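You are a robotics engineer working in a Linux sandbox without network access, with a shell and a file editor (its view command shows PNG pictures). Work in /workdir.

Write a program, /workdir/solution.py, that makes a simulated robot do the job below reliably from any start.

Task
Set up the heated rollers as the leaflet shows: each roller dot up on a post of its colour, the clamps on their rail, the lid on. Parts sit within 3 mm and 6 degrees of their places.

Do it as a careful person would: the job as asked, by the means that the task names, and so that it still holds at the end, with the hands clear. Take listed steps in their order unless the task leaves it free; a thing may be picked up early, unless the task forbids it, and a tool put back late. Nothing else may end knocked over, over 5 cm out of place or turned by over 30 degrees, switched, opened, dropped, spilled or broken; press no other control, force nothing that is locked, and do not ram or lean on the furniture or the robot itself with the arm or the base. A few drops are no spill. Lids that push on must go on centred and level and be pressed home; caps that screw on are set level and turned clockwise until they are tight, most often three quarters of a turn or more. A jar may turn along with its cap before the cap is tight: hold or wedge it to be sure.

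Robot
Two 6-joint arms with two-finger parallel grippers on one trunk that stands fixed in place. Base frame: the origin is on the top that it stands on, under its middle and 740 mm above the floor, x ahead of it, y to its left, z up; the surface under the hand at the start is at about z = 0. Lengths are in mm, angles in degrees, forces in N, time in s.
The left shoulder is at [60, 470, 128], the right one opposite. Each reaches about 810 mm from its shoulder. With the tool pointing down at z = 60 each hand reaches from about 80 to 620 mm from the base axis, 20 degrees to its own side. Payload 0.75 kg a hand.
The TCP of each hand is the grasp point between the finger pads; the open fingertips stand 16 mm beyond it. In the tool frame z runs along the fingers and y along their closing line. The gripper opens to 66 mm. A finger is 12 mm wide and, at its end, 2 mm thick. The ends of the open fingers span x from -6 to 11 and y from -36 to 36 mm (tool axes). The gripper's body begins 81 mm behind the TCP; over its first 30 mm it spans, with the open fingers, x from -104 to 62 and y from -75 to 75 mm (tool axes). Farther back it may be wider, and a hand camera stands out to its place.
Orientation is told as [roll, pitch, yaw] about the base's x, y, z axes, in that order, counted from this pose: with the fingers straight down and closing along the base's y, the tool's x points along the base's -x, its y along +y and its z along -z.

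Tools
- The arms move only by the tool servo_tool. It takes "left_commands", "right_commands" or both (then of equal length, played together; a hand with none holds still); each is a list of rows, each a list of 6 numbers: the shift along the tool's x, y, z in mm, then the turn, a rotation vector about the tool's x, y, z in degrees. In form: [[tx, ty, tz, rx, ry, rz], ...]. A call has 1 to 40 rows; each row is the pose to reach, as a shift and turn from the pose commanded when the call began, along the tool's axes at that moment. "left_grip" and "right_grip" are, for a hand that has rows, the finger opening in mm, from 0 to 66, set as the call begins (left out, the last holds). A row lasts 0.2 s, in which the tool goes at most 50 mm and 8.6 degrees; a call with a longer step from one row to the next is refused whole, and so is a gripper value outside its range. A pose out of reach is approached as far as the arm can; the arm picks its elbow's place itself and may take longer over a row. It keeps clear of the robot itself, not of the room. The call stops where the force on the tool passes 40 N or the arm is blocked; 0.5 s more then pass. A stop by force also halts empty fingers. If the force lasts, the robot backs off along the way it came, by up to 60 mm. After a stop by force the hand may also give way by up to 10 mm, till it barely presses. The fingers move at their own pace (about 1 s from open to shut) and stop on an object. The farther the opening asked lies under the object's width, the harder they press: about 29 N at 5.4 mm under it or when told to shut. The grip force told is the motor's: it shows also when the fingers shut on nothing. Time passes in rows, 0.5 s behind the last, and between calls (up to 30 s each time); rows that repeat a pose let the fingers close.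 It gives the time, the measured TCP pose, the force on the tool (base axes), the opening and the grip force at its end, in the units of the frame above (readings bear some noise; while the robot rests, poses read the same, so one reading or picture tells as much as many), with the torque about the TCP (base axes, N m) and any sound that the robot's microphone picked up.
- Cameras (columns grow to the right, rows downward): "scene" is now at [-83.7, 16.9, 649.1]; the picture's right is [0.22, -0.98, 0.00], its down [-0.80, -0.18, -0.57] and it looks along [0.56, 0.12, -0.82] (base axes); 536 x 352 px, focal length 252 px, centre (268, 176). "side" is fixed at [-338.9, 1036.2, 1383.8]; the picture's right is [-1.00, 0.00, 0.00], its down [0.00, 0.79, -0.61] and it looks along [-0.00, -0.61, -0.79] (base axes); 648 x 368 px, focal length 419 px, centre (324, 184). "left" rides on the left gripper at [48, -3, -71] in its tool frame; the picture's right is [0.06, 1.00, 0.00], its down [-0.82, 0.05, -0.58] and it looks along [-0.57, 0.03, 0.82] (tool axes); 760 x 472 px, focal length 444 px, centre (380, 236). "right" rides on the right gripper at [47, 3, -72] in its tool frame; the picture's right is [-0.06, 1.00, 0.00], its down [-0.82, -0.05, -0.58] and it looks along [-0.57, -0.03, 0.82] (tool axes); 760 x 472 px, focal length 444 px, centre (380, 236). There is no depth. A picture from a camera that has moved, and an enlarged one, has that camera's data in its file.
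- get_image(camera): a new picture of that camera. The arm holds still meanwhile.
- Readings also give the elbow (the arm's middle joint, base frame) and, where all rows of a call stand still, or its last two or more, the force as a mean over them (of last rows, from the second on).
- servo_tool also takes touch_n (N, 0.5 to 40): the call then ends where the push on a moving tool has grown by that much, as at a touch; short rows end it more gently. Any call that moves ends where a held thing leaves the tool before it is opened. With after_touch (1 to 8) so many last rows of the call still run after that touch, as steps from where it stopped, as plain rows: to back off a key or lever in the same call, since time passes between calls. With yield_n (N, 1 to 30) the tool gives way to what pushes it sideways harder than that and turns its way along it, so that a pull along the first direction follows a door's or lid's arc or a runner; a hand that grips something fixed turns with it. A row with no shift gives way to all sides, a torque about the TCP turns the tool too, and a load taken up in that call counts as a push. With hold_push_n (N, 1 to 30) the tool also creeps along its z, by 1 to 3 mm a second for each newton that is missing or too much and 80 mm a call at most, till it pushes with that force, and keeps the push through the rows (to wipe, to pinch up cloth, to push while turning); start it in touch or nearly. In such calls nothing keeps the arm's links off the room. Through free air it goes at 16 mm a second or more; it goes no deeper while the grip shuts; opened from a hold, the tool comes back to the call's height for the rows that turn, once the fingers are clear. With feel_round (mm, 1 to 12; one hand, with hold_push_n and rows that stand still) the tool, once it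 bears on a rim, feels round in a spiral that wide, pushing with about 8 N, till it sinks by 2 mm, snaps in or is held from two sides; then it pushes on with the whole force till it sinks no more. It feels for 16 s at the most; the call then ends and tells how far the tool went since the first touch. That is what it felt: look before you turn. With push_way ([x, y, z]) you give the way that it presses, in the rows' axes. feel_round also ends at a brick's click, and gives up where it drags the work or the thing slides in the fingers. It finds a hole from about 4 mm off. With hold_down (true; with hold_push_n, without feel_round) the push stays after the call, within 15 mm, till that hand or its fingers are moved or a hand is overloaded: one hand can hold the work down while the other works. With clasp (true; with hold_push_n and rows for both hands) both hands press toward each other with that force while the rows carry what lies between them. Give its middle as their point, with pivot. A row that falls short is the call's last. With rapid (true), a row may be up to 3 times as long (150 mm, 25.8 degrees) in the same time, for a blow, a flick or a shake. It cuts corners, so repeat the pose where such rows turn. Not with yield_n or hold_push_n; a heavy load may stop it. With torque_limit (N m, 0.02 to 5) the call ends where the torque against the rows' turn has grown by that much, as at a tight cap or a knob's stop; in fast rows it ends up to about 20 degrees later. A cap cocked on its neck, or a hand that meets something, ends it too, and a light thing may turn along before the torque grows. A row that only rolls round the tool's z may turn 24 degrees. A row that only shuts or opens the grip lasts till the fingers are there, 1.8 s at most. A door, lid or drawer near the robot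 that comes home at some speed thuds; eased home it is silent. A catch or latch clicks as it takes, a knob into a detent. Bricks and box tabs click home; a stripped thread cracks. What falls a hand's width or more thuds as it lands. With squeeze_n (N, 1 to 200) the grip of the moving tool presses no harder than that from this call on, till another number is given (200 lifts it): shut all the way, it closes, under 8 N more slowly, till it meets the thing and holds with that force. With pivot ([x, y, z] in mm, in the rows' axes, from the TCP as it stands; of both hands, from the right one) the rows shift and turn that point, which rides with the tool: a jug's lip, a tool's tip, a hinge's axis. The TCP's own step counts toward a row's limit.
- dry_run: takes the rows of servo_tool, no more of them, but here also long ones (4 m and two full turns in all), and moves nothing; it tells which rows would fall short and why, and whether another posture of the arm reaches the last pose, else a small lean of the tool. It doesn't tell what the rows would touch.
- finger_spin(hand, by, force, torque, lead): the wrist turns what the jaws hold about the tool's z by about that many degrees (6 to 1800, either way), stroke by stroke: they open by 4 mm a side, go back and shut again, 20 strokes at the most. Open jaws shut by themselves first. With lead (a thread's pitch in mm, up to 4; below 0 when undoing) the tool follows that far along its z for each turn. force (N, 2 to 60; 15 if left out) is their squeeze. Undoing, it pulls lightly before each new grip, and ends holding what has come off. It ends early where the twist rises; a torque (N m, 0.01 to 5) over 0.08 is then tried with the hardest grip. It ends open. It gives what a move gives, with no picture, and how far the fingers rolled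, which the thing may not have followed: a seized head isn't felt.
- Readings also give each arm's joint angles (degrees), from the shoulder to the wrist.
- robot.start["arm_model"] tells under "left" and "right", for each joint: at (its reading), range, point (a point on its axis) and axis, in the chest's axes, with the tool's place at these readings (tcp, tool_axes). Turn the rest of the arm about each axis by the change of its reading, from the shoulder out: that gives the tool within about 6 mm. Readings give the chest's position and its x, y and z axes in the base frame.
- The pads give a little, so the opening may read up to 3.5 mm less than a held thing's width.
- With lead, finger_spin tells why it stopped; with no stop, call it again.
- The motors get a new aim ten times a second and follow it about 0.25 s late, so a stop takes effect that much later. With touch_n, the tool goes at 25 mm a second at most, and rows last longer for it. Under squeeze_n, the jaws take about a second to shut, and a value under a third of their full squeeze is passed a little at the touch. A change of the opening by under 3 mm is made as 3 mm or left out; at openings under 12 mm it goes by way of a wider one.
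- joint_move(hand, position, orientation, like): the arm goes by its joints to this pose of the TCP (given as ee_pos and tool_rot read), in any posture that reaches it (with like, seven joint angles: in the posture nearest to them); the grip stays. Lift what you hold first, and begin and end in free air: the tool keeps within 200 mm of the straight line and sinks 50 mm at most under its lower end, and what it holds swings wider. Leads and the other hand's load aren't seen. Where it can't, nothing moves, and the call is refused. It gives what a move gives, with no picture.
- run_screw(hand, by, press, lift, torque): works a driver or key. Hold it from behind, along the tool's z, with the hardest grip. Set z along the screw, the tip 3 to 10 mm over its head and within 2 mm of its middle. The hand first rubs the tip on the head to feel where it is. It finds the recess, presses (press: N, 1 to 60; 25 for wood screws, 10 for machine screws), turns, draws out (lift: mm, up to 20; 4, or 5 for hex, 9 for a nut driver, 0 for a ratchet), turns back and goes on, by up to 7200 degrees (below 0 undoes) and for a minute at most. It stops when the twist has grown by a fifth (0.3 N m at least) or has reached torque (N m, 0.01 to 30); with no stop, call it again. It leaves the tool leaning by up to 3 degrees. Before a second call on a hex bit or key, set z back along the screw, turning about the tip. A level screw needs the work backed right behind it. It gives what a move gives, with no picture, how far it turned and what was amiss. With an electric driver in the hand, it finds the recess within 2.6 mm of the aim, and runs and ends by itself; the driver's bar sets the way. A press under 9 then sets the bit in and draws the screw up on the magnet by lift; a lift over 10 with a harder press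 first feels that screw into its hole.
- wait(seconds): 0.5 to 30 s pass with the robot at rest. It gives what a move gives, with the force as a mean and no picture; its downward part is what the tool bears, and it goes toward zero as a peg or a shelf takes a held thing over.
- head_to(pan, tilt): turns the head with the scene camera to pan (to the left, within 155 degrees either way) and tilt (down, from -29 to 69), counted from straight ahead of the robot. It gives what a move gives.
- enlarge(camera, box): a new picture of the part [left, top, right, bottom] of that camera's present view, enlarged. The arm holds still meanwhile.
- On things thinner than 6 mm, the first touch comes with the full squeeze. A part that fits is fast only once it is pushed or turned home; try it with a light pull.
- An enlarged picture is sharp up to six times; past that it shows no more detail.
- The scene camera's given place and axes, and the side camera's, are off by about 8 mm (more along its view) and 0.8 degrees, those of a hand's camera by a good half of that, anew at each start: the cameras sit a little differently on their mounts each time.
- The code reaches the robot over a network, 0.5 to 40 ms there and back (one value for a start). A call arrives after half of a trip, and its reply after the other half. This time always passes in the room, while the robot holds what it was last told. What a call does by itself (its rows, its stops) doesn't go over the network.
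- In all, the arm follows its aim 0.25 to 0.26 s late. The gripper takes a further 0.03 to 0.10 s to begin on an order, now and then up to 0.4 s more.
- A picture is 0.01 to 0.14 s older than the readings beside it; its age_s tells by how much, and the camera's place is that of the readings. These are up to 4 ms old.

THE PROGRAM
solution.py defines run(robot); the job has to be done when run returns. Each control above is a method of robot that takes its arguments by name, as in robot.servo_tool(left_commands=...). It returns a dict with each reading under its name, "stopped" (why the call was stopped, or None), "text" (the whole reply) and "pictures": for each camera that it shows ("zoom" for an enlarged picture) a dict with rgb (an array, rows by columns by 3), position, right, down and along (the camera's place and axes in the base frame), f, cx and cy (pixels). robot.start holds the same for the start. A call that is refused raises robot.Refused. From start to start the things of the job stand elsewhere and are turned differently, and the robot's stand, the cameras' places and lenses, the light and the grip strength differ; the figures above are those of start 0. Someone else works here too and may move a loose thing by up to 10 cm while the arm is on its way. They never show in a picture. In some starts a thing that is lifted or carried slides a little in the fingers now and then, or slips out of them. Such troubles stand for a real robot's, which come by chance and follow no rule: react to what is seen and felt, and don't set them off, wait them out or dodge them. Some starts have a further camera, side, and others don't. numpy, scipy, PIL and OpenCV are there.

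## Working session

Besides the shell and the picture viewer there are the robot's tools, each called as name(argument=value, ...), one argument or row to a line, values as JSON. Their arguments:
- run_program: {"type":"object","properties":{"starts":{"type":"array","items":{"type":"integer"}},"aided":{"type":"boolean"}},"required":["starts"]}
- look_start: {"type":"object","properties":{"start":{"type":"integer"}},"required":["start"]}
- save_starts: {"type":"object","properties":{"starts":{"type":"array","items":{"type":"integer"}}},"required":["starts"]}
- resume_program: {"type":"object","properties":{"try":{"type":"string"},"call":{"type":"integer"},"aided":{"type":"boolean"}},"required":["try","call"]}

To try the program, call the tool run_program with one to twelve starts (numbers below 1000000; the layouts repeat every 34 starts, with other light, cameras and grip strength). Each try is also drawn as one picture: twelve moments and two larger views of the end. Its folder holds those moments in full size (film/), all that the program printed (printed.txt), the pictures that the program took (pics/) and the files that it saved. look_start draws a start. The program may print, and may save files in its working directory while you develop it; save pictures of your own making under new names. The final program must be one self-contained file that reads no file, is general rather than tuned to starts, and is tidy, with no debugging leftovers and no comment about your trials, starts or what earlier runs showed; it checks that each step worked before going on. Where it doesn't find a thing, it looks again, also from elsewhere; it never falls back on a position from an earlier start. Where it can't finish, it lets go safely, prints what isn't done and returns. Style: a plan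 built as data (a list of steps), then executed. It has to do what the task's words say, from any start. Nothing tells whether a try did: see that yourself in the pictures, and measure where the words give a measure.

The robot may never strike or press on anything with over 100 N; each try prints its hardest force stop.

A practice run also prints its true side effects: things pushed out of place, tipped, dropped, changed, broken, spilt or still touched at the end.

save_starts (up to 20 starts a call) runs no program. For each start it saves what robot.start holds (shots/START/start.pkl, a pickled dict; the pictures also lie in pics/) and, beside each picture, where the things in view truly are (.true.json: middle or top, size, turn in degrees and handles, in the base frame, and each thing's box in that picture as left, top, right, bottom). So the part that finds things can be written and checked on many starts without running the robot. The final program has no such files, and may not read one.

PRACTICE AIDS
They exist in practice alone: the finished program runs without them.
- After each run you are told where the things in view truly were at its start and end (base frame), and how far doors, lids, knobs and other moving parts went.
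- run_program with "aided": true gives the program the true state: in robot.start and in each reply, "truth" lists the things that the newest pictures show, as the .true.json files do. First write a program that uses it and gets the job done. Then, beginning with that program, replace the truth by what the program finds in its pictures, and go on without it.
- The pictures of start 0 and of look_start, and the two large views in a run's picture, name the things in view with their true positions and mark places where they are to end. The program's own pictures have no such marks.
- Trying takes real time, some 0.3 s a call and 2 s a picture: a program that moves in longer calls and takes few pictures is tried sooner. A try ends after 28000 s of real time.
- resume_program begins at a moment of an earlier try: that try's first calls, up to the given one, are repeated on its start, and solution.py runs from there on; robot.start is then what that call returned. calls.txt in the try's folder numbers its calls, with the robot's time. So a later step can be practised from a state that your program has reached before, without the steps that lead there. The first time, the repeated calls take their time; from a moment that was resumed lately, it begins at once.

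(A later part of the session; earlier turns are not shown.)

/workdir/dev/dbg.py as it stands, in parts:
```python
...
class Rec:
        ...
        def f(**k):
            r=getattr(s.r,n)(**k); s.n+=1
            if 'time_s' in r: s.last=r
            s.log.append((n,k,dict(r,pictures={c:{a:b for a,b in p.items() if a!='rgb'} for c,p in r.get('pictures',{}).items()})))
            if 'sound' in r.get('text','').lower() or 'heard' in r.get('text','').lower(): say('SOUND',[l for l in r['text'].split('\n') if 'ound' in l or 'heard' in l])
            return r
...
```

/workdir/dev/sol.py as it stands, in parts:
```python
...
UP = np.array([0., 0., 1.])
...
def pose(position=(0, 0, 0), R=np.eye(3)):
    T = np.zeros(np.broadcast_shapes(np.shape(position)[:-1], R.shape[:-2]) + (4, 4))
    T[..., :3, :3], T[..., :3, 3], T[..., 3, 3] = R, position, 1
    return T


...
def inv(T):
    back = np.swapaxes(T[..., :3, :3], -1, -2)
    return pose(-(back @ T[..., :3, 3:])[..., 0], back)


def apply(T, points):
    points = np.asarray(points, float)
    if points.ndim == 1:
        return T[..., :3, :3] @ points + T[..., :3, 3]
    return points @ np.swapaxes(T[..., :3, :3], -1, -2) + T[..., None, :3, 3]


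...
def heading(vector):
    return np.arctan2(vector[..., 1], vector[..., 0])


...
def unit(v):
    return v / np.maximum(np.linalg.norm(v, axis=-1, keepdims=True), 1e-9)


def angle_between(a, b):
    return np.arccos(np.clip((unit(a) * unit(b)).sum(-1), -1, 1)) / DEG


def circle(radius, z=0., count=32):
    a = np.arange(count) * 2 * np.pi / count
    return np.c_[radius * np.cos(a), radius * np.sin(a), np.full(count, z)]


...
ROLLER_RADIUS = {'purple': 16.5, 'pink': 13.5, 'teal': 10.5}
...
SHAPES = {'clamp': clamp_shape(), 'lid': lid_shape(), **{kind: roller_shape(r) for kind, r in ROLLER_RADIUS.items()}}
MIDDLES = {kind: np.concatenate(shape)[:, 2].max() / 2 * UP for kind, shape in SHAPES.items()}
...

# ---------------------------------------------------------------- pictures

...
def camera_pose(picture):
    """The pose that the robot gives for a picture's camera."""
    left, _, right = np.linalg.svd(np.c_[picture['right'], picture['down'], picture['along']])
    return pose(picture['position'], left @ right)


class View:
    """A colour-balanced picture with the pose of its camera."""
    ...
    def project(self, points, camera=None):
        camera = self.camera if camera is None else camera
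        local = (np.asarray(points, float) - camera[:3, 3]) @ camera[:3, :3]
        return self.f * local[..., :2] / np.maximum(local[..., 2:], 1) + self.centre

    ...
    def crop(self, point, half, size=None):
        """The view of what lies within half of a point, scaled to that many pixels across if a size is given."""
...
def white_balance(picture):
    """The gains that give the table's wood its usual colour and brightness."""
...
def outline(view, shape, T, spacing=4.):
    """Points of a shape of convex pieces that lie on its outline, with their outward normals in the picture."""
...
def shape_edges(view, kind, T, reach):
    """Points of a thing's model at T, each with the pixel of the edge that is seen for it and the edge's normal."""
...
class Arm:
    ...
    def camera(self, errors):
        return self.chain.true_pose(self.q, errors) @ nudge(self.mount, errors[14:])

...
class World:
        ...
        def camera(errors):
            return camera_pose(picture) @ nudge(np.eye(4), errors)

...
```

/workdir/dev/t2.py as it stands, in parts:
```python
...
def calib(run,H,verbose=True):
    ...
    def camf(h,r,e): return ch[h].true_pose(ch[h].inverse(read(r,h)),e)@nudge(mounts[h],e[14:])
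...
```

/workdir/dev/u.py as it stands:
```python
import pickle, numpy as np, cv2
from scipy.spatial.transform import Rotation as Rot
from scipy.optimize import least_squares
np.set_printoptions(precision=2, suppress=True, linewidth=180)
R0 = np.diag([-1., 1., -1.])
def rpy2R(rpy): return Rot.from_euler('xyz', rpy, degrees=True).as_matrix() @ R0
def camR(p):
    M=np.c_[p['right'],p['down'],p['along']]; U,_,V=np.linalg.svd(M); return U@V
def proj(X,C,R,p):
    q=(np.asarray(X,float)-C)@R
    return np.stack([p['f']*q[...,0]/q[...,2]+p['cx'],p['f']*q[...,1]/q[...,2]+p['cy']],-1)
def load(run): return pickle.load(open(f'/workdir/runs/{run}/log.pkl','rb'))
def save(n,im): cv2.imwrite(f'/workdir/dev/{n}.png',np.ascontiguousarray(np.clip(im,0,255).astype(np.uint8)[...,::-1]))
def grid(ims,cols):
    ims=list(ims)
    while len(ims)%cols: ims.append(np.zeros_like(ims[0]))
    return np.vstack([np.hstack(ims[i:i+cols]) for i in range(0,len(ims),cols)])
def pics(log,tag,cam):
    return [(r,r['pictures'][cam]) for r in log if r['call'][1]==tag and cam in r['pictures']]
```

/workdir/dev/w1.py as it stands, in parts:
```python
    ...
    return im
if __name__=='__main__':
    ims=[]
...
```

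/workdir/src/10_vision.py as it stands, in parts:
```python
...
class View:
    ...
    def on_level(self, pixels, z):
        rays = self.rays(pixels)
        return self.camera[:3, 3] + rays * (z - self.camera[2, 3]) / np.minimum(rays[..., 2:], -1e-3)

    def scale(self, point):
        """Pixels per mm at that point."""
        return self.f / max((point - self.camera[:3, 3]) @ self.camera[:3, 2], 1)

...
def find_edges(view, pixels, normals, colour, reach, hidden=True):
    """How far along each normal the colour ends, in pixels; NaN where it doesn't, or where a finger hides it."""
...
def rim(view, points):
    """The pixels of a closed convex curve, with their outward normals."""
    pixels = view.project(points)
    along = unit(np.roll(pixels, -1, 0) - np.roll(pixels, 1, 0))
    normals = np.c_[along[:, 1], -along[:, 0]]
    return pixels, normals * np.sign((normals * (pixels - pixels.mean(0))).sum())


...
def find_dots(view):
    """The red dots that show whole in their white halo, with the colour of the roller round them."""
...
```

run_program(
  starts=[13,3],
)

```text
start 13: the program ran to its end; ended at 559 s after 404 calls; force stops 0; side effects: none; picture: runs/010_start13/film.png
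truly, at the start (base frame, mm): roller heater middle [346.0, -47.0, 47.0], turned 180.0 degrees; large purple hair roller middle [281.0, -185.0, 35.0], turned 90.0 degrees; large purple hair roller middle [397.0, -235.0, 35.0], turned 90.0 degrees; large purple hair roller middle [339.0, -285.0, 35.0], turned 90.0 degrees; large purple hair roller middle [455.0, -335.0, 35.0], turned 90.0 degrees; medium pink hair roller middle [455.0, -185.0, 35.0], turned 90.0 degrees; medium pink hair roller middle [339.0, -235.0, 35.0], turned 90.0 degrees; medium pink hair roller middle [397.0, -285.0, 35.0], turned 90.0 degrees; medium pink hair roller middle [178.0, -268.0, 31.0], turned 14.0 degrees; small teal hair roller middle [339.0, -185.0, 35.0], turned 90.0 degrees; small teal hair roller middle [455.0, -235.0, 35.0], turned 90.0 degrees; small teal hair roller middle [176.0, -349.0, 31.0], turned -68.0 degrees; small teal hair roller middle [397.0, -335.0, 35.0], turned 90.0 degrees; small teal hair roller middle [397.0, -185.0, 35.0], turned 90.0 degrees; yellow roller clamp middle [139.0, -329.0, 19.0], turned -167.0 degrees; yellow roller clamp middle [339.0, -383.0, 23.0], turned -15.0 degrees
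truly, at the end (base frame, mm): roller heater middle [346.0, -47.0, 47.0], turned 179.0 degrees; large purple hair roller middle [399.0, -91.0, 79.0], turned 79.0 degrees; large purple hair roller middle [346.0, -91.0, 79.0], turned 87.0 degrees; large purple hair roller middle [452.0, -92.0, 79.0], turned 107.0 degrees; large purple hair roller middle [292.0, -91.0, 79.0], turned 89.0 degrees; medium pink hair roller middle [346.0, -50.0, 79.0], turned 102.0 degrees; medium pink hair roller middle [452.0, -50.0, 79.0], turned 118.0 degrees; medium pink hair roller middle [399.0, -50.0, 79.0], turned 137.0 degrees; medium pink hair roller middle [293.0, -49.0, 79.0], turned 59.0 degrees; small teal hair roller middle [373.0, -10.0, 79.0], turned 84.0 degrees; small teal hair roller middle [415.0, -10.0, 79.0], turned 131.0 degrees; small teal hair roller middle [289.0, -9.0, 79.0], turned -108.0 degrees; small teal hair roller middle [332.0, -9.0, 79.0], turned 161.0 degrees; small teal hair roller middle [456.0, -10.0, 79.0], turned 98.0 degrees; yellow roller clamp middle [139.0, -329.0, 19.0], turned -167.0 degrees; yellow roller clamp middle [238.0, -1.0, 67.0], turned -1.0 degrees
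a move was refused (row 1 steps farther than a row can; nothing moved)
a clamp part is not where it was
the views of a clamp part disagree
the views of a clamp part disagree
the views of a clamp part disagree
EXC (job, name)(*arguments)
    ~~~~~~~~~~~~~~~~~~^^^^^^^^^^^^
  File "solution.py", line 1471, in fill
    self.pick(place)
    ~~~~~~~~~^^^^^^^
  File "solution.py", line 1398, in pick
    raise Trouble(f'the views of a {place[0]} part disagree')
<run_path>.Trouble: the views of a clamp part disagree

calls 403 sim 559 real 635

start 3: the program ran to its end; ended at 386 s after 248 calls; force stops 0; side effects: hr small2 is still touched; picture: runs/010_start3/film.png
truly, at the start (base frame, mm): roller heater middle [339.0, -35.0, 47.0], turned -3.0 degrees; large purple hair roller middle [281.0, -185.0, 35.0], turned 90.0 degrees; large purple hair roller middle [397.0, -235.0, 35.0], turned 90.0 degrees; large purple hair roller middle [339.0, -285.0, 35.0], turned 90.0 degrees; large purple hair roller middle [455.0, -335.0, 35.0], turned 90.0 degrees; medium pink hair roller middle [455.0, -185.0, 35.0], turned 90.0 degrees; medium pink hair roller middle [339.0, -235.0, 35.0], turned 90.0 degrees; medium pink hair roller middle [397.0, -285.0, 35.0], turned 90.0 degrees; medium pink hair roller middle [187.0, -281.0, 13.0], turned -3.0 degrees; small teal hair roller middle [339.0, -185.0, 35.0], turned 90.0 degrees; small teal hair roller middle [455.0, -235.0, 35.0], turned 90.0 degrees; small teal hair roller middle [201.0, -361.0, 10.0], turned 53.0 degrees; small teal hair roller middle [397.0, -335.0, 35.0], turned 90.0 degrees; small teal hair roller middle [397.0, -185.0, 35.0], turned 90.0 degrees; yellow roller clamp middle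 [266.0, -251.0, 23.0], turned -105.0 degrees; yellow roller clamp middle [339.0, -383.0, 23.0], turned -15.0 degrees
truly, at the end (base frame, mm): roller heater middle [337.0, -39.0, 47.0], turned -5.0 degrees; large purple hair roller middle [236.0, 14.0, 79.0], turned 105.0 degrees; large purple hair roller middle [394.0, 1.0, 79.0], turned 85.0 degrees; large purple hair roller middle [289.0, 9.0, 79.0], turned 103.0 degrees; large purple hair roller middle [341.0, 5.0, 79.0], turned 113.0 degrees; medium pink hair roller middle [338.0, -37.0, 79.0], turned 98.0 degrees; medium pink hair roller middle [285.0, -33.0, 79.0], turned 92.0 degrees; medium pink hair roller middle [232.0, -28.0, 79.0], turned 131.0 degrees; medium pink hair roller middle [391.0, -42.0, 79.0], turned -53.0 degrees; small teal hair roller middle [225.0, -68.0, 79.0], turned 108.0 degrees; small teal hair roller middle [349.0, -78.0, 79.0], turned 128.0 degrees; small teal hair roller middle [393.0, -85.0, 125.0], turned 84.0 degrees; small teal hair roller middle [308.0, -75.0, 79.0], turned 112.0 degrees; small teal hair roller middle [266.0, -71.0, 79.0], turned 121.0 degrees; yellow roller clamp middle [265.0, -252.0, 23.0], turned -105.0 degrees; yellow roller clamp middle [338.0, -384.0, 23.0], turned -15.0 degrees
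the teal part does not go down
EXC ^^^^^^^^^^^^^^^^^
  File "solution.py", line 743, in follow
    self.servo(rows)
    ~~~~~~~~~~^^^^^^
  File "solution.py", line 709, in servo
    raise Trouble(f'a move was refused ({refusal})') from refusal
<run_path>.Trouble: a move was refused (row 1 steps farther than a row can; nothing moved)

calls 247 sim 386 real 468
```

```bash
cd /workdir; wc -l src/*; grep -n -B12 -A3 TROUBLE runs/010_start13/trace.txt | head -75 | cut -c1-200; echo; tail -32 runs/010_start3/trace.txt | head -18 | cut -c1-200
```

```text
  172 src/00_head.py
  339 src/10_vision.py
  142 src/20_model.py
  115 src/30_arm.py
  263 src/40_world.py
  252 src/50_plan.py
  213 src/60_job.py
 1496 total
254-[222 312s]  PUT ('teal', -26.549999999999997, -38.9) home [371.6  -6.  107.8] lean 10
255-[223 315s]   travel r [314.7 -62.3 187.8] lean 10 q [60. 17. 74. -4. 78. 17.] miss [-0.2  0.6  4.3]
256-[224 315s]   look r marks 8 found 6 heater 6 res 0.0/0.2 jit [ 0.   0.2 -0.1  0.  -0.   0.1] H [343.8 -45.8 179.7]
257-[224 315s]   fit teal agree 151 d [-3.3 -0.3  4.8] [-0.4  2.5 -0.2] at [316.3 -60.4 159.6]
258-[225 317s]    glide r z170 miss [ 0.3 -1.  -0.6] rot [ 0.2  0.2 -0.4] F [2.9 5.5 1.9]
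259-[226 319s]    glide r z144 miss [1.3 0.3 2.4] rot [ 0.4 -0.3 -0.2] F [1.1 1.4 1.1]
260-[227 320s]    glide r z112 miss [2.3 1.3 5.1] rot [ 0.8 -0.6  0.1] F [3.2 3.8 4.8]
261-[228 322s]    glide r z112 miss [2.1 1.4 2.8] rot [ 0.7 -0.5  0.1] F [4.2 3.6 4.3]
262-[229 323s]    glide r z112 miss [2.3 1.3 1.5] rot [ 0.6 -0.3 -0.5] F [5.9 7.5 6.7]
263-[230 324s]    grip 33.0 -> 33.3 0.0
264-[231 326s]    glide r z168 miss [-8.6 -4.7 -4.2] rot [ 1.3 -0.9 -0.3] F [-2.9 -4.1 -1.9]
265-[231 326s]  PICK ('teal', 15.200000000000003, -38.9) r at [ 395.6 -332.8    3.6] lean 10 w 21.0
266:[231 326s] TROUBLE a move was refused (row 1 steps farther than a row can; nothing moved)
267-[232 328s]    glide r z234 miss [-2.7 -0.2  4.4] rot [ 0.2 -0.3  0.2] F [-3.1 -6.9 -2.8]
268-[241 333s] SURVEY H [343.9 -45.8 179.6] missing {} scene [ 1.4  0.5  5.2 -0.9 -0.1  0.1] [('clamp', array([ 339.2, -381. ,    2. ])), ('clamp', array([ 396.2, -381.1,    2. ])), ('clamp', array([ 
269-[241 333s]  PICK ('teal', 15.200000000000003, -38.9) r at [ 397.2 -333.7    2. ] lean 10 w 21.0
--
337-[304 424s]   look r marks 0 found 0 heater 0 res 0.0/0.0 jit [0. 0. 0. 0. 0. 0.] H [343.9 -45.8 179.7]
338-[304 424s]   fit clamp agree 57 d [-1.7  0.2  7.4] [0.1 4.3 1.9] at [ 453.7 -380.7   28.4]
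339-[304 424s]  PICK ('clamp', 109.0, -15.5) r at [ 453.6 -382.1    9.4] lean 4 w 3.0
340-[305 428s]   travel r [ 456.8 -378.9  119.8] lean 4 q [15. 13. 94. -6. 74. 22.] miss [-0.4 -0.   2.3]
341-[306 429s]    grip 15.0 -> 15.4 0.0
342-[307 429s]   look r marks 0 found 0 heater 0 res 0.0/0.0 jit [0. 0. 0. 0. 0. 0.] H [343.9 -45.8 179.7]
343-[307 429s]   fit clamp agree 104 d [-1.1  0.4 -0.8] [-0.8 -9.6 -4.3] at [ 453.8 -380.9   20.2]
344-[307 429s]  PICK ('clamp', 109.0, -15.5) r at [ 456.9 -381.3    1.5] lean 10 w 3.0
345-[308 433s]   travel r [ 449.6 -377.6   96.3] lean 10 q [ 16.   7. 108.  -6.  56. -66.] miss [-0.8  0.3 -0.3]
346-[309 434s]    grip 15.0 -> 15.4 0.1
347-[310 434s]   look r marks 0 found 0 heater 0 res 0.0/0.0 jit [0. 0. 0. 0. 0. 0.] H [343.9 -45.8 179.7]
348-[310 434s]   fit clamp agree 0 d [0. 0. 0.] [ 0. -0. -0.] at [ 451.  -355.7   15. ]
349:[310 434s] TROUBLE a clamp part is not where it was
350-[311 436s]    glide r z166 miss [ 0.   0.4 -1.1] rot [-0.1 -0.1  0.3] F [ 0.3 -0.1 -2.7]
351-[320 441s] SURVEY H [343.9 -45.8 179.7] missing {} scene [ 1.5  0.5  5.1 -0.9 -0.1  0.1] [('clamp', array([ 462.3, -292.3,    2. ])), ('clamp', array([ 397.4, -381.3,    2. ])), ('clamp', array([ 
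352-[320 441s]  PICK ('clamp', 109.0, -15.5) r at [ 462.3 -292.3    2. ] lean 0 w 3.0
--
388-[347 483s]   look r marks 0 found 0 heater 0 res 0.0/0.0 jit [0. 0. 0. 0. 0. 0.] H [343.9 -45.8 179.7]
389-[347 483s]   fit clamp agree 64 d [-0.4  0.2  5.1] [-1.5  5.3 -7.4] at [ 393.8 -379.9   26.1]
390-[347 483s]  PICK ('clamp', 109.0, 15.5) r at [ 394.7 -381.5    7.2] lean 6 w 3.0
391-[348 487s]   travel r [ 395.3 -377.2  102.6] lean 6 q [ 19.   2. 112.  -7.  64.  13.] miss [-0.5  0.1 -0. ]
392-[349 488s]    grip 15.0 -> 15.4 0.0
393-[350 488s]   look r marks 0 found 0 heater 0 res 0.0/0.0 jit [0. 0. 0. 0. 0. 0.] H [343.9 -45.8 179.7]
394-[350 488s]   fit clamp agree 98 d [ 0.4 -0.  -0.4] [-0.1 -1.4 -1.8] at [ 396.1 -381.    20.6]
395-[350 488s]  PICK ('clamp', 109.0, 15.5) r at [ 396.6 -380.9    1.7] lean 1 w 3.0
396-[351 492s]   travel r [ 395.  -378.3  112.1] lean 1 q [ 16.   1. 112.  -2.  65. -81.] miss [ 0.4 -1.1 -0.6]
397-[352 493s]    grip 15.0 -> 15.4 0.1
398-[353 493s]   look r marks 0 found 0 heater 0 res 0.0/0.0 jit [0. 0. 0. 0. 0. 0.] H [343.9 -45.8 179.7]
399-[353 493s]   fit clamp agree 59 d [-1.3 -1.1  7. ] [-6.5  7.6 -7.9] at [ 395.5 -380.3   28. ]
400:[353 493s] TROUBLE the views of a clamp part disagree
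401-[354 495s]    glide r z182 miss [-0.9  1.4  0.7] rot [0.1 0.1 0.3] F [ 0.1 -0.6 -3.1]
402-[363 500s] SURVEY H [343.9 -45.8 179.7] missing {} scene [ 1.4  0.5  5.1 -0.9 -0.1  0.1] [('clamp', array([ 397.4, -381.3,    2. ])), ('clamp', array([ 136.8, -325.7,    2. ])), ('lid', array([342
403-[363 500s]  PICK ('clamp', 109.0, 15.5) r at [ 397.4 -381.3    2. ] lean 0 w 3.0
--
416-[372 516s]   look r marks 0 found 0 heater 0 res 0.0/0.0 jit [0. 0. 0. 0. 0. 0.] H [343.9 -45.8 179.7]
417-[372 516s]   fit clamp agree 60 d [-0.4  1.2  5.2] [2.4 3.1 5. ] at [ 394.8 -379.7   26.2]
418-[372 516s]  PICK ('clamp', 109.0, 15.5) r at [ 394.2 -380.9    7.3] lean 4 w 3.0
419-[373 520s]   travel r [ 398.4 -377.6  117.5] lean 4 q [ 17.   4. 107.  -4.  72.   9.] miss [ 0.  -0.1  0.1]
420-[374 521s]    grip 15.0 -> 15.4 0.0
421-[375 521s]   look r marks 0 found 0 heater 0 res 0.0/0.0 jit [0. 0. 0. 0. 0. 0.] H [343.9 -45.8 179.7]
422-[375 521s]   fit clamp agree 127 d [ 0.8  0.7 -2.4] [-0.4 -9.1 -2.2] at [ 396.2 -381.    18.6]
423-[375 521s]  PICK ('clamp', 109.0, 15.5) r at [ 399.2 -380.6   -0.2] lean 9 w 3.0
424-[376 525s]   travel r [ 391.6 -378.9   94.7] lean 9 q [ 16.  -3. 120.  -3.  53. -80.] miss [ 0.7 -1.9  1. ]
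425-[377 526s]    grip 15.0 -> 15.4 0.1
426-[378 526s]   look r marks 0 found 0 heater 0 res 0.0/0.0 jit [0. 0. 0. 0. 0. 0.] H [343.9 -45.8 179.7]
427-[378 526s]   fit clamp agree 63 d [-0.6  0.4  5.4] [-1.9  4.1 -7.5] at [ 393.5 -380.2   26.4]
428:[378 526s] TROUBLE the views of a clamp part disagree
429-[379 528s]    glide r z166 miss [ 0.4 -0.4 -0.9] rot [-0.2  0.2 -0.2] F [ 0.5 -0.8 -1.8]
430-[388 533s] SURVEY H [343.9 -45.8 179.7] missing {} scene [ 1.4  0.5  5.1 -0.9 -0.1  0.1] [('clamp', array([ 397.5, -381.3,    2. ])), ('clamp', array([ 136.7, -325.7,    2. ])), ('lid', array([342
431-[388 533s]  PICK ('clamp', 109.0, 15.5) r at [ 397.5 -381.3    2. ] lean 0 w 3.0
--
444-[397 550s]   look r marks 0 found 0 heater 0 res 0.0/0.0 jit [0. 0. 0. 0. 0. 0.] H [343.9 -45.8 179.7]
445-[397 550s]   fit clamp agree 61 d [-1.2  0.2  5.2] [-1.7  1.9 -7.1] at [ 393.9 -380.5   26.2]
446-[397 550s]  PICK ('clamp', 109.0, 15.5) r at [ 394.6 -381.     7.3] lean 3 w 3.0
447-[398 554s]   travel r [ 395.7 -379.3  102.8] lean 3 q [ 17.   1. 113.  -4.  63.   8.] miss [-0.7 -0.3 -0.4]
448-[399 554s]    grip 15.0 -> 15.4 0.1
449-[400 554s]   look r marks 0 found 0 heater 0 res 0.0/0.0 jit [0. 0. 0. 0. 0. 0.] H [343.9 -45.8 179.7]
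450-[400 554s]   fit clamp agree 89 d [0.3 0.4 0.1] [ 0.8 -1.8 -1.5] at [ 396.1 -380.9   21.1]

           ~~~~~~~~~~~~^^
Refused: row 1 steps farther than a row can; nothing moved

The above exception was the direct cause of the following exception:

Traceback (most recent call last):
  File "solution.py", line 1548, in run
    try: _run(REC)
         ~~~~^^^^^
  File "solution.py", line 1496, in run
    getattr(job, name)(*arguments)
    ~~~~~~~~~~~~~~~~~~^^^^^^^^^^^^
  File "solution.py", line 1477, in fill
    self.recover()
    ~~~~~~~~~~~~^^
```

View /workdir/runs/010_start3/film.png

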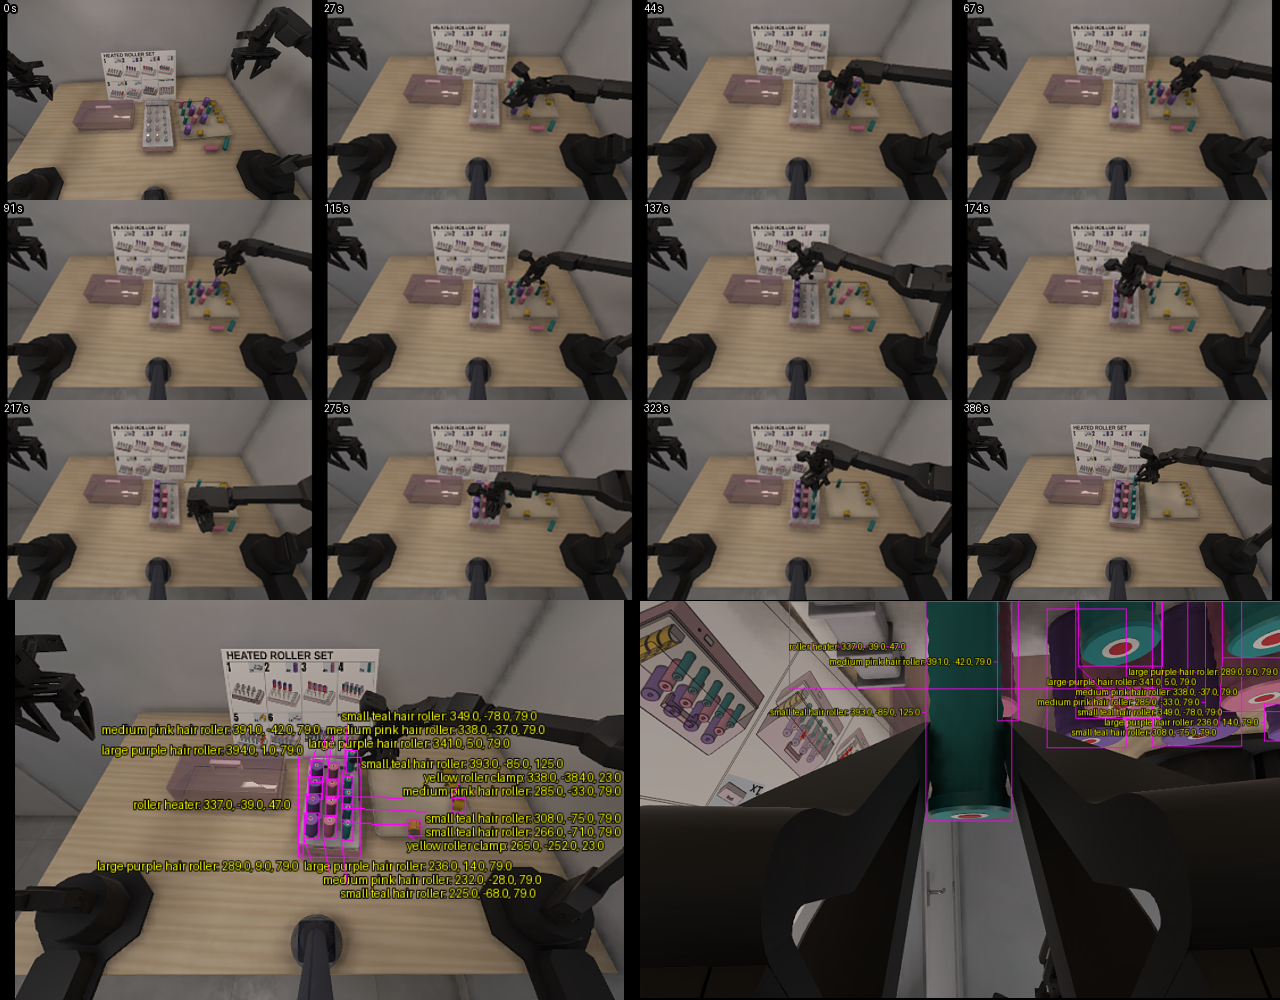

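```bash
cd /workdir && cat > dev/v.py <<'EOF'
from sol import *
from u import save,grid
import pickle,glob,sys,json
np.set_printoptions(precision=1, suppress=True, linewidth=200)
class Run:
    def __init__(s,name):
        s.dir=glob.glob(f'/workdir/runs/{name}')[0]; s.log,s.fits=pickle.load(open(s.dir+'/log.pkl','rb'))[:2]
        files=[f for f in sorted(glob.glob(s.dir+'/pics/*.png'),key=lambda f:int(f.split('/')[-1].split('_')[0])) if not f.split('/')[-1].startswith('000')]
        calls=[i+1 for i,(n,k,r) in enumerate(s.log) if r['pictures']]
        assert len(files)==len(calls),(len(files),len(calls))
        s.file=dict(zip(calls,files)); s.gain={}
    def pic(s,n):
        cam,p=list(s.log[n-1][2]['pictures'].items())[0]
        return cam,dict(p,rgb=cv2.imread(s.file[n])[...,::-1].copy())
    def view(s,n,camera=None):
        cam,p=s.pic(n); cam='scene' if cam=='zoom' else cam
        if cam not in s.gain:
            j=json.load(open(f'{s.dir}/pics/000_{cam}.json')); j={k.lower():v for k,v in j.items()}
            st=[dict(q,rgb=None) for q in [p]][0]
            s0=pickle.load(open(s.dir+'/gain.pkl','rb')) if glob.glob(s.dir+'/gain.pkl') else None
            if s0 and cam in s0: s.gain[cam]=s0[cam]
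            else:
                s.gain[cam]=white_balance(pickle.load(open('/workdir/shots/%s/start.pkl'%s.dir.split('start')[-1],'rb'))['pictures'][cam])
        return View(p,camera_pose(p) if camera is None else camera,s.gain[cam])
    def fit(s,n,k=0):
        _,kind,T0,T1,cams=[f for f in s.fits if f[0]==n][k]
        return s.view(n,cams[0][0]),kind,T0,T1
def show(v,kind,Ts,half=None,size=380):
    T=Ts[-1]
    if half: v=v.crop(apply(T,MIDDLES[kind]),half)
    sc=size/v.size[1]
    im=cv2.resize(np.clip(v.rgb*1.2,0,255).astype(np.uint8),None,fx=sc,fy=sc,interpolation=cv2.INTER_CUBIC)
    for T,col in zip(Ts[::-1],((255,255,255),(0,80,255))):
        pts,n=outline(v,SHAPES[kind],T,4)
        for q in v.project(apply(T,pts)): cv2.circle(im,tuple(np.round(q*sc-.5).astype(int)),1,col,-1)
    for e in shape_edges(v,kind,Ts[-1],3): cv2.circle(im,tuple(np.round(e[3:5]*sc-.5).astype(int)),1,(255,0,0),-1)
    return im[:size,:size] if half else im
if __name__=='__main__':
    r=Run(sys.argv[1]); half=float(sys.argv[2]); ims=[]
    for n in map(int,sys.argv[3:]):
        if any(f[0]==n for f in r.fits):
            v,kind,T0,T1=r.fit(n); ims.append(show(v,kind,[T0,T1],half))
        else:
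            v=r.view(n); ims.append(cv2.resize(np.clip(v.rgb*1.2,0,255).astype(np.uint8),None,fx=380/v.size[1],fy=380/v.size[1]))
        cv2.putText(ims[-1],str(n),(5,20),0,.6,(255,255,0),2)
    w=max(i.shape[1] for i in ims); ims=[np.pad(i,((0,380-i.shape[0]),(0,w-i.shape[1]),(0,0))) for i in ims]
    save('g',grid(ims,min(len(ims),4 if half else 3)))
EOF
cd dev; grep "fit clamp" ../runs/010_start13/trace.txt | cut -c1-110 | head -14; python v.py 010_start13 45 $(grep "fit clamp" ../runs/010_start13/trace.txt | head -8 | sed 's/\[\([0-9]*\) .*/\1/'); grep -n -B9 "does not go down" ../runs/010_start3/trace.txt | cut -c1-150
```

```text
[289 400s]   fit clamp agree 97 d [-0.1 -0.9 -0.5] [-0.2  0.7 -2.2] at [ 337.8 -380.5   20.5]
[295 411s]   fit clamp agree 147 d [ 0.3  0.1 -2.1] [ 0.3 -0.2 -0.2] at [232.9 -50.3 197.2]
[304 424s]   fit clamp agree 57 d [-1.7  0.2  7.4] [0.1 4.3 1.9] at [ 453.7 -380.7   28.4]
[307 429s]   fit clamp agree 104 d [-1.1  0.4 -0.8] [-0.8 -9.6 -4.3] at [ 453.8 -380.9   20.2]
[310 434s]   fit clamp agree 0 d [0. 0. 0.] [ 0. -0. -0.] at [ 451.  -355.7   15. ]
[323 447s]   fit clamp agree 101 d [-0.2  0.4  0.4] [ 0.2 -0.2 -3.9] at [ 460.2 -291.7   21.4]
[329 457s]   fit clamp agree 134 d [-0.2  0.1 -1.3] [ 0.3  0.8 -0.1] at [234.6 -33.5 167.9]
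[341 473s]   fit clamp agree 60 d [-1.7  0.8  6.7] [1.6 3.2 3.4] at [ 395.5 -380.4   27.7]
[344 478s]   fit clamp agree 122 d [-0.2  0.5 -2.1] [-0.4 -8.8 -2. ] at [ 396.3 -381.2   18.9]
[347 483s]   fit clamp agree 64 d [-0.4  0.2  5.1] [-1.5  5.3 -7.4] at [ 393.8 -379.9   26.1]
[350 488s]   fit clamp agree 98 d [ 0.4 -0.  -0.4] [-0.1 -1.4 -1.8] at [ 396.1 -381.    20.6]
[353 493s]   fit clamp agree 59 d [-1.3 -1.1  7. ] [-6.5  7.6 -7.9] at [ 395.5 -380.3   28. ]
[366 506s]   fit clamp agree 57 d [-1.8  1.2  6.7] [3.4 2.6 4.7] at [ 395.1 -380.6   27.7]
[369 511s]   fit clamp agree 87 d [ 0.3  0.7 -0.3] [ 0.5 -1.6 -1.7] at [ 396.2 -381.    20.7]
279-[240 373s]    glide r z96 miss [-4.1 -7.8 -1.9] rot [-1.9  0.9  0.7] F [ 0.1  0.9 -2.8]
280-[240 373s]  PUT ('teal', 56.95, -38.9) home [383.  -84.4 105.7] lean 40
281-[242 381s]   travel r [ 381.2 -109.3  170.7] lean 40 q [ 36.   9.  99.  37.  51. -67.] miss [-0.5 -3.4 -2.9]
282-[243 381s]   look r marks 7 found 5 heater 5 res 0.0/0.1 jit [-0.1  0.   0.   0.   0.  -0. ] H [329.6 -33.7  -4.2]
283-[243 381s]   fit teal agree 78 d [-3.9 -0.1  2.3] [ 0.3  3.9 -0.2] at [ 381.2 -101.7  142.1]
284-[244 382s]    glide r z162 miss [ 0.6  0.3 -0.3] rot [-0.1  0.   0.4] F [0.4 0.1 1.4]
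285-[245 384s]    glide r z136 miss [ 1.5  2.2 11.6] rot [ 1.2 -0.5 -0.2] F [-0.9 -2.4 10.6]
286-[246 385s]    glide r z136 miss [ 2.3  3.  11.6] rot [ 1.6 -0.9 -0.5] F [-2.  -3.1 18.6]
287-[247 386s]    glide r z136 miss [ 2.1  3.  11.4] rot [ 1.5 -0.8 -0.6] F [ 0.4 -1.2 22.4]
288:[247 386s] TROUBLE the teal part does not go down
289-[247 386s] TROUBLE a move was refused (row 1 steps farther than a row can; nothing moved)
290-Traceback (most recent call last):
291-  File "solution.py", line 1469, in fill
292-    self.put(holder, place)
293-    ~~~~~~~~^^^^^^^^^^^^^^^
294-  File "solution.py", line 1455, in put
295:    raise Trouble(f'the {kind} part does not go down')
296:<run_path>.Trouble: the teal part does not go down
```

View /workdir/dev/g.png

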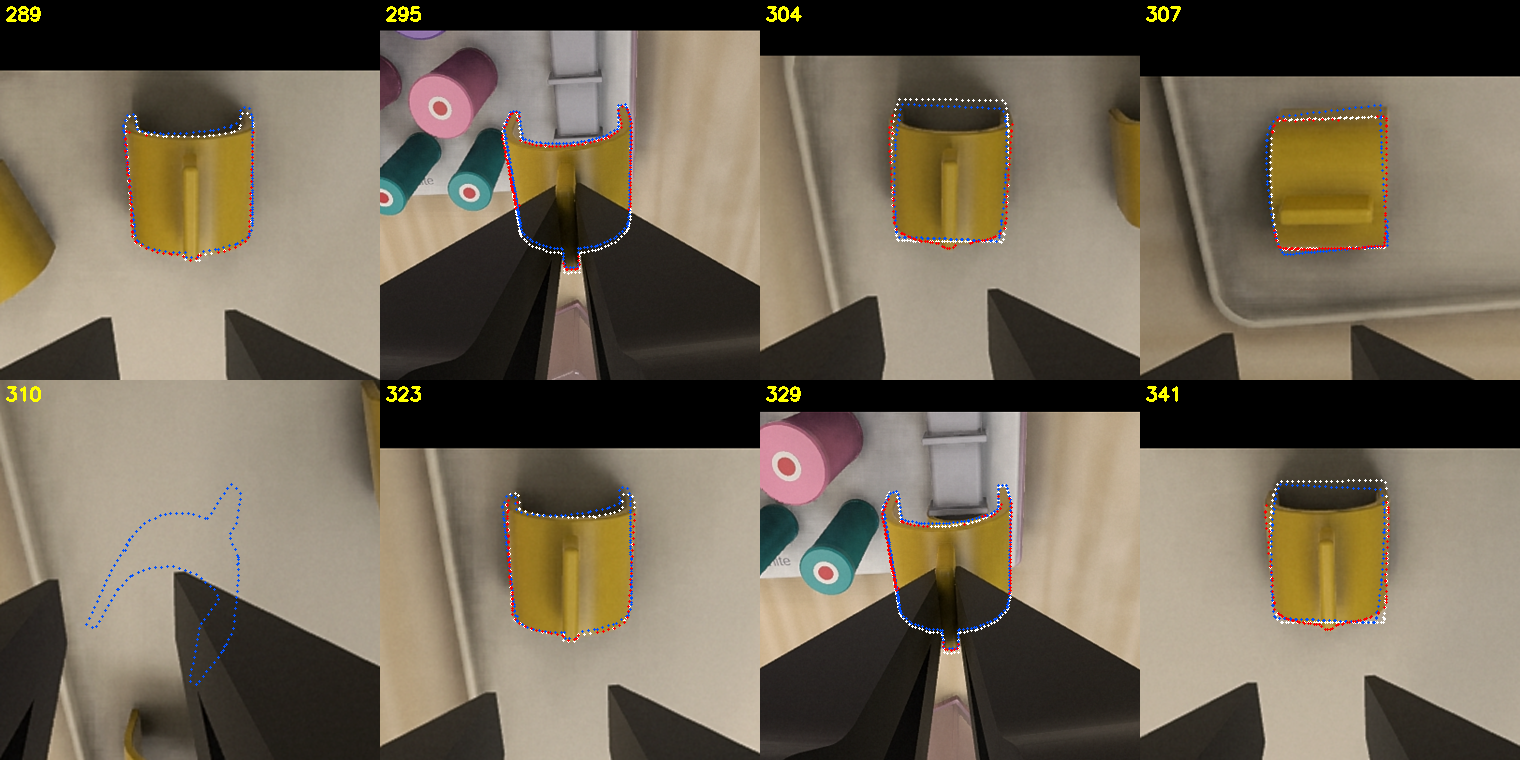

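```bash
cd /workdir/dev && cat > r1.py <<'EOF'
from t2 import *
import collections
D=collections.defaultdict(list)
for run,H in (('004_start13',(346,-47,180)),('004_start15',(317,50,98)),('004_start3',(339,-35,-3))):
    import io,contextlib
    with contextlib.redirect_stdout(io.StringIO()): B,camf,mounts,gains=calib(run,H,False)
    L=load(run); T0=[t for t in L[0]['truth'] if 'hair' in t['name'] and t['tilt']==0]
    for r,p in pics(L,'tray','right'):
        v=View(p,camf('right',r,B['right']),gains['right']); ms=find_dots(v)
        for k,t in enumerate(T0):
            kind=t['name'].split()[1]; dot=B[k]; q=v.project(dot)
            m=[m for m in ms if np.linalg.norm(m.pixel-q)<4]
            if not m or v.scale(dot)<2: continue
            dot=v.on_level(m[0].pixel,dot[2]); sc=v.scale(dot); R=ROLLER_RADIUS[kind]; T=pose(dot-62*UP)
            for nm,rad,col,sg in (('dot',3,'red',1),('halo',5.5,kind,-1)):
                px,n=rim(v,dot+circle(rad,0,40)); e=sg*find_edges(v,px,sg*n,col,3); 
                grow=((v.project(dot+circle(rad+1,0,40))-px)*n).sum(1)
                if np.isfinite(e).sum()>20: D[kind,nm].append((rad+np.nanmedian(e/grow),sc))
            pts,n=outline(v,SHAPES[kind],T,3)
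            if len(pts)==0: continue
            px=v.project(apply(T,pts)); e=find_edges(v,px,n,kind,5)
            grow=((v.project(apply(T,pts*[1+1/R,1+1/R,1]))-px)*n).sum(1)
            for lo,hi in ((-1,1),(2,15),(15,30),(30,45),(45,60),(61,63)):
                s=(pts[:,2]>lo)&(pts[:,2]<hi)&np.isfinite(e)
                if s.sum()>3: D[kind,'z%d'%lo].append((R+np.median((e/grow)[s]),sc))
for k in sorted(D):
    a=np.array(D[k]); print(k,len(a),'%.2f +- %.2f  scale %.1f'%(np.median(a[:,0]),1.48*np.median(abs(a[:,0]-np.median(a[:,0]))),np.median(a[:,1])))
EOF
python r1.py; python v.py 010_start3 0 243 $(grep "fit \(pink\|purple\|teal\)" ../runs/010_start3/trace.txt | sed 's/\[\([0-9]*\) .*/\1/' | sed -n '1p;5p;10p;12p;13p'); grep "fit \(pink\|purple\|teal\)" ../runs/010_start3/trace.txt | cut -c1-80
```

```text
('pink', 'dot') 66 2.91 +- 0.02  scale 2.2
('pink', 'halo') 67 4.83 +- 0.02  scale 2.2
('pink', 'z-1') 50 13.39 +- 0.09  scale 2.2
('pink', 'z15') 51 12.94 +- 0.08  scale 2.2
('pink', 'z2') 42 13.16 +- 0.22  scale 2.2
('pink', 'z30') 52 12.92 +- 0.08  scale 2.2
('pink', 'z45') 54 13.00 +- 0.15  scale 2.2
('pink', 'z61') 67 12.86 +- 0.13  scale 2.2
('purple', 'dot') 74 2.91 +- 0.02  scale 2.2
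('purple', 'halo') 74 4.85 +- 0.01  scale 2.2
('purple', 'z-1') 60 16.37 +- 0.07  scale 2.2
('purple', 'z15') 49 15.94 +- 0.09  scale 2.1
('purple', 'z2') 44 16.26 +- 0.14  scale 2.2
('purple', 'z30') 53 15.92 +- 0.07  scale 2.1
('purple', 'z45') 55 16.11 +- 0.18  scale 2.2
('purple', 'z61') 74 16.05 +- 0.18  scale 2.2
('teal', 'dot') 47 2.92 +- 0.02  scale 2.2
('teal', 'halo') 47 4.88 +- 0.03  scale 2.2
('teal', 'z-1') 44 10.34 +- 0.04  scale 2.2
('teal', 'z15') 42 9.87 +- 0.06  scale 2.2
('teal', 'z2') 41 10.10 +- 0.14  scale 2.2
('teal', 'z30') 42 9.85 +- 0.08  scale 2.2
('teal', 'z45') 44 10.00 +- 0.15  scale 2.2
('teal', 'z61') 47 10.06 +- 0.24  scale 2.2
[34 54s]   fit purple agree 196 d [-2.2 -0.1  3.7] [-0.2  1.2 -0.1] at [220.4  -
[49 78s]   fit purple agree 148 d [-1.9 -0.3  3.1] [-0.3  2.2  0.2] at [244.5 -1
[64 103s]   fit purple agree 173 d [-2.  -0.2  2.9] [-0.2  1.8 -0.1] at [253.4 -
[79 126s]   fit purple agree 203 d [-2.2 -0.2  3.6] [ 0.1  2.1 -0.1] at [284.2 -
[95 151s]   fit pink agree 158 d [-2.4 -0.2  4.7] [0.1 1.8 0.1] at [219.3 -42.3 
[111 174s]   fit pink agree 165 d [-2.5 -0.3  4.4] [-0.6  1.6 -0. ] at [266.  -4
[128 198s]   fit pink agree 165 d [-2.7 -0.1  4.4] [-0.1  1.7  0.2] at [319.  -4
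[141 217s]   fit pink agree 207 d [ 7.7 -1.4 -6. ] [-5.3  1.6  0. ] at [ 181.5 -
[145 228s]   fit pink agree 92 d [ 5.5  0.7 -0.8] [-5.4  3.7  0. ] at [ 180.8 -2
[151 242s]   fit pink agree 91 d [-1.2 -0.2  0.9] [ 0.2 -4.4 -0.4] at [395.6 -79
[170 270s]   fit teal agree 192 d [-2.5 -0.2  5.4] [-0.3  1.6 -0.1] at [217.4 -6
[184 291s]   fit teal agree 162 d [-3.1 -0.1  5.7] [0.8 1.4 0.1] at [258.3 -62.4
[202 317s]   fit teal agree 183 d [-3.6 -0.3  6. ] [-0.6  1.5 -0.1] at [300.2 -7
[222 344s]   fit teal agree 168 d [-3.3 -0.3  5.7] [ 0.4  1.7 -0. ] at [341.7 -6
[230 356s]   fit teal agree 51 d [ 1.2 -1.1  4.1] [1.  2.8 0. ] at [ 197.4 -361.
[234 364s]   fit teal agree 63 d [-6.6 -0.4 -4.9] [ 0.9  4.6 -0. ] at [ 193.8 -3
[243 381s]   fit teal agree 78 d [-3.9 -0.1  2.3] [ 0.3  3.9 -0.2] at [ 381.2 -1
```

View /workdir/dev/g.png

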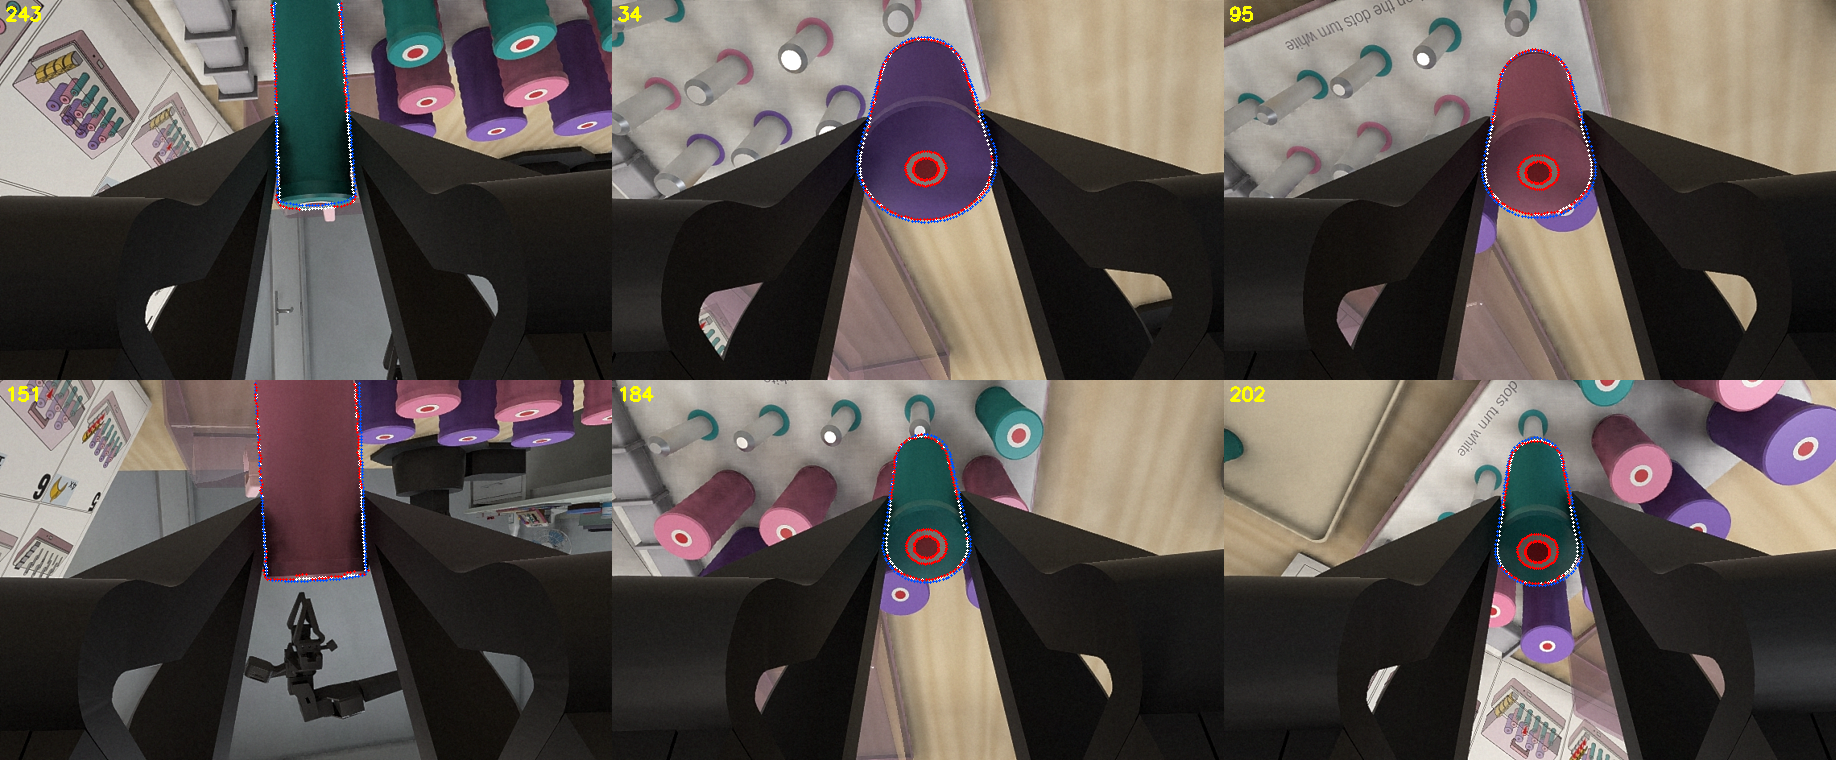

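```bash
cd /workdir/dev && cat > r2.py <<'EOF'
from v import *
r=Run('010_start3'); ims=[]
for n in (141,151,243,230):
    v,kind,T0,T=r.fit(n); R=ROLLER_RADIUS[kind]
    c=apply(inv(T),v.camera[:3,3]); d=np.hypot(*c[:2]); a=heading(c); zs=np.arange(-2,64.1,.5); w=[]
    for s in (1,-1):
        b=a+s*np.arccos(R/d); u=np.array([np.cos(b),np.sin(b),0]); P=apply(T,R*u+zs[:,None]*UP); px=v.project(P); g=v.project(P+T[:3,:3]@u)-px
        t=unit(px[-1]-px[0]); nn=np.array([t[1],-t[0]]); nn*=np.sign(nn@g[0])
        w.append(find_edges(v,px,np.tile(nn,(len(px),1)),kind,6)/(g@nn))
    print(n,kind,'view angle %.0f'%angle_between(c-31*UP,UP)); print(' '.join('%.1f'%x if np.isfinite(x) else '-' for x in ((w[0]+w[1])/2)[::2]))
    cr=v.crop(apply(T,31*UP),45); ims.append(cv2.resize(cr.rgb*1.5,(480,480),interpolation=cv2.INTER_CUBIC))
save('g',grid(ims,4))
EOF
python r2.py
```

```text
141 pink view angle 45
-0.2 0.1 0.1 0.2 0.4 0.4 0.5 0.5 0.2 0.2 -0.1 -0.1 -0.1 -0.3 -0.3 -0.4 -0.2 -0.2 -0.6 -0.6 -0.6 -0.6 -0.4 -0.5 -0.5 -0.6 -0.5 -0.4 -0.3 -0.6 -0.4 -0.6 -0.5 -0.5 -0.5 -0.5 -0.4 -0.6 -0.6 -0.4 -0.4 -0.2 -0.2 -0.5 -0.5 -0.2 -0.3 -0.2 -0.2 -0.4 -0.5 -0.4 -0.3 -0.2 -0.5 -0.4 -0.0 0.3 0.5 0.6 0.6 0.6 0.5 0.3 0.0 0.1 -0.1
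151 pink view angle 74
- - - - - - - - - - - - - -0.1 0.0 0.2 0.2 -0.0 -0.1 -0.2 -0.0 0.2 0.2 0.0 -0.1 -0.2 -0.1 0.1 0.2 0.1 -0.1 -0.3 -0.2 -0.0 0.1 0.2 - -0.2 -0.3 -0.1 0.2 0.2 - - - - - - - - - - - - - - - - - - - - - - - - -
243 teal view angle 65
- 0.8 0.7 0.6 0.2 -0.2 -0.0 0.2 0.2 0.1 -0.1 -0.3 -0.2 -0.0 0.2 0.2 0.0 -0.2 -0.3 -0.1 0.1 0.2 0.1 -0.1 -0.3 -0.2 -0.0 0.1 0.1 -0.1 -0.3 -0.3 -0.2 0.0 0.1 0.0 -0.2 -0.4 - - - - - - - - - - - - - - - - - - - - - - - - - 0.2 -0.1 - -
230 teal view angle 142
- - - - - - - - - - - - - - - - - - - - - - - - - - - - - - - - - - - - - - - - - - - - - - - - - - - - - - - - - -0.5 -0.3 -0.2 -0.1 -0.1 -0.1 -0.1 -0.1 -0.1 -0.3
```

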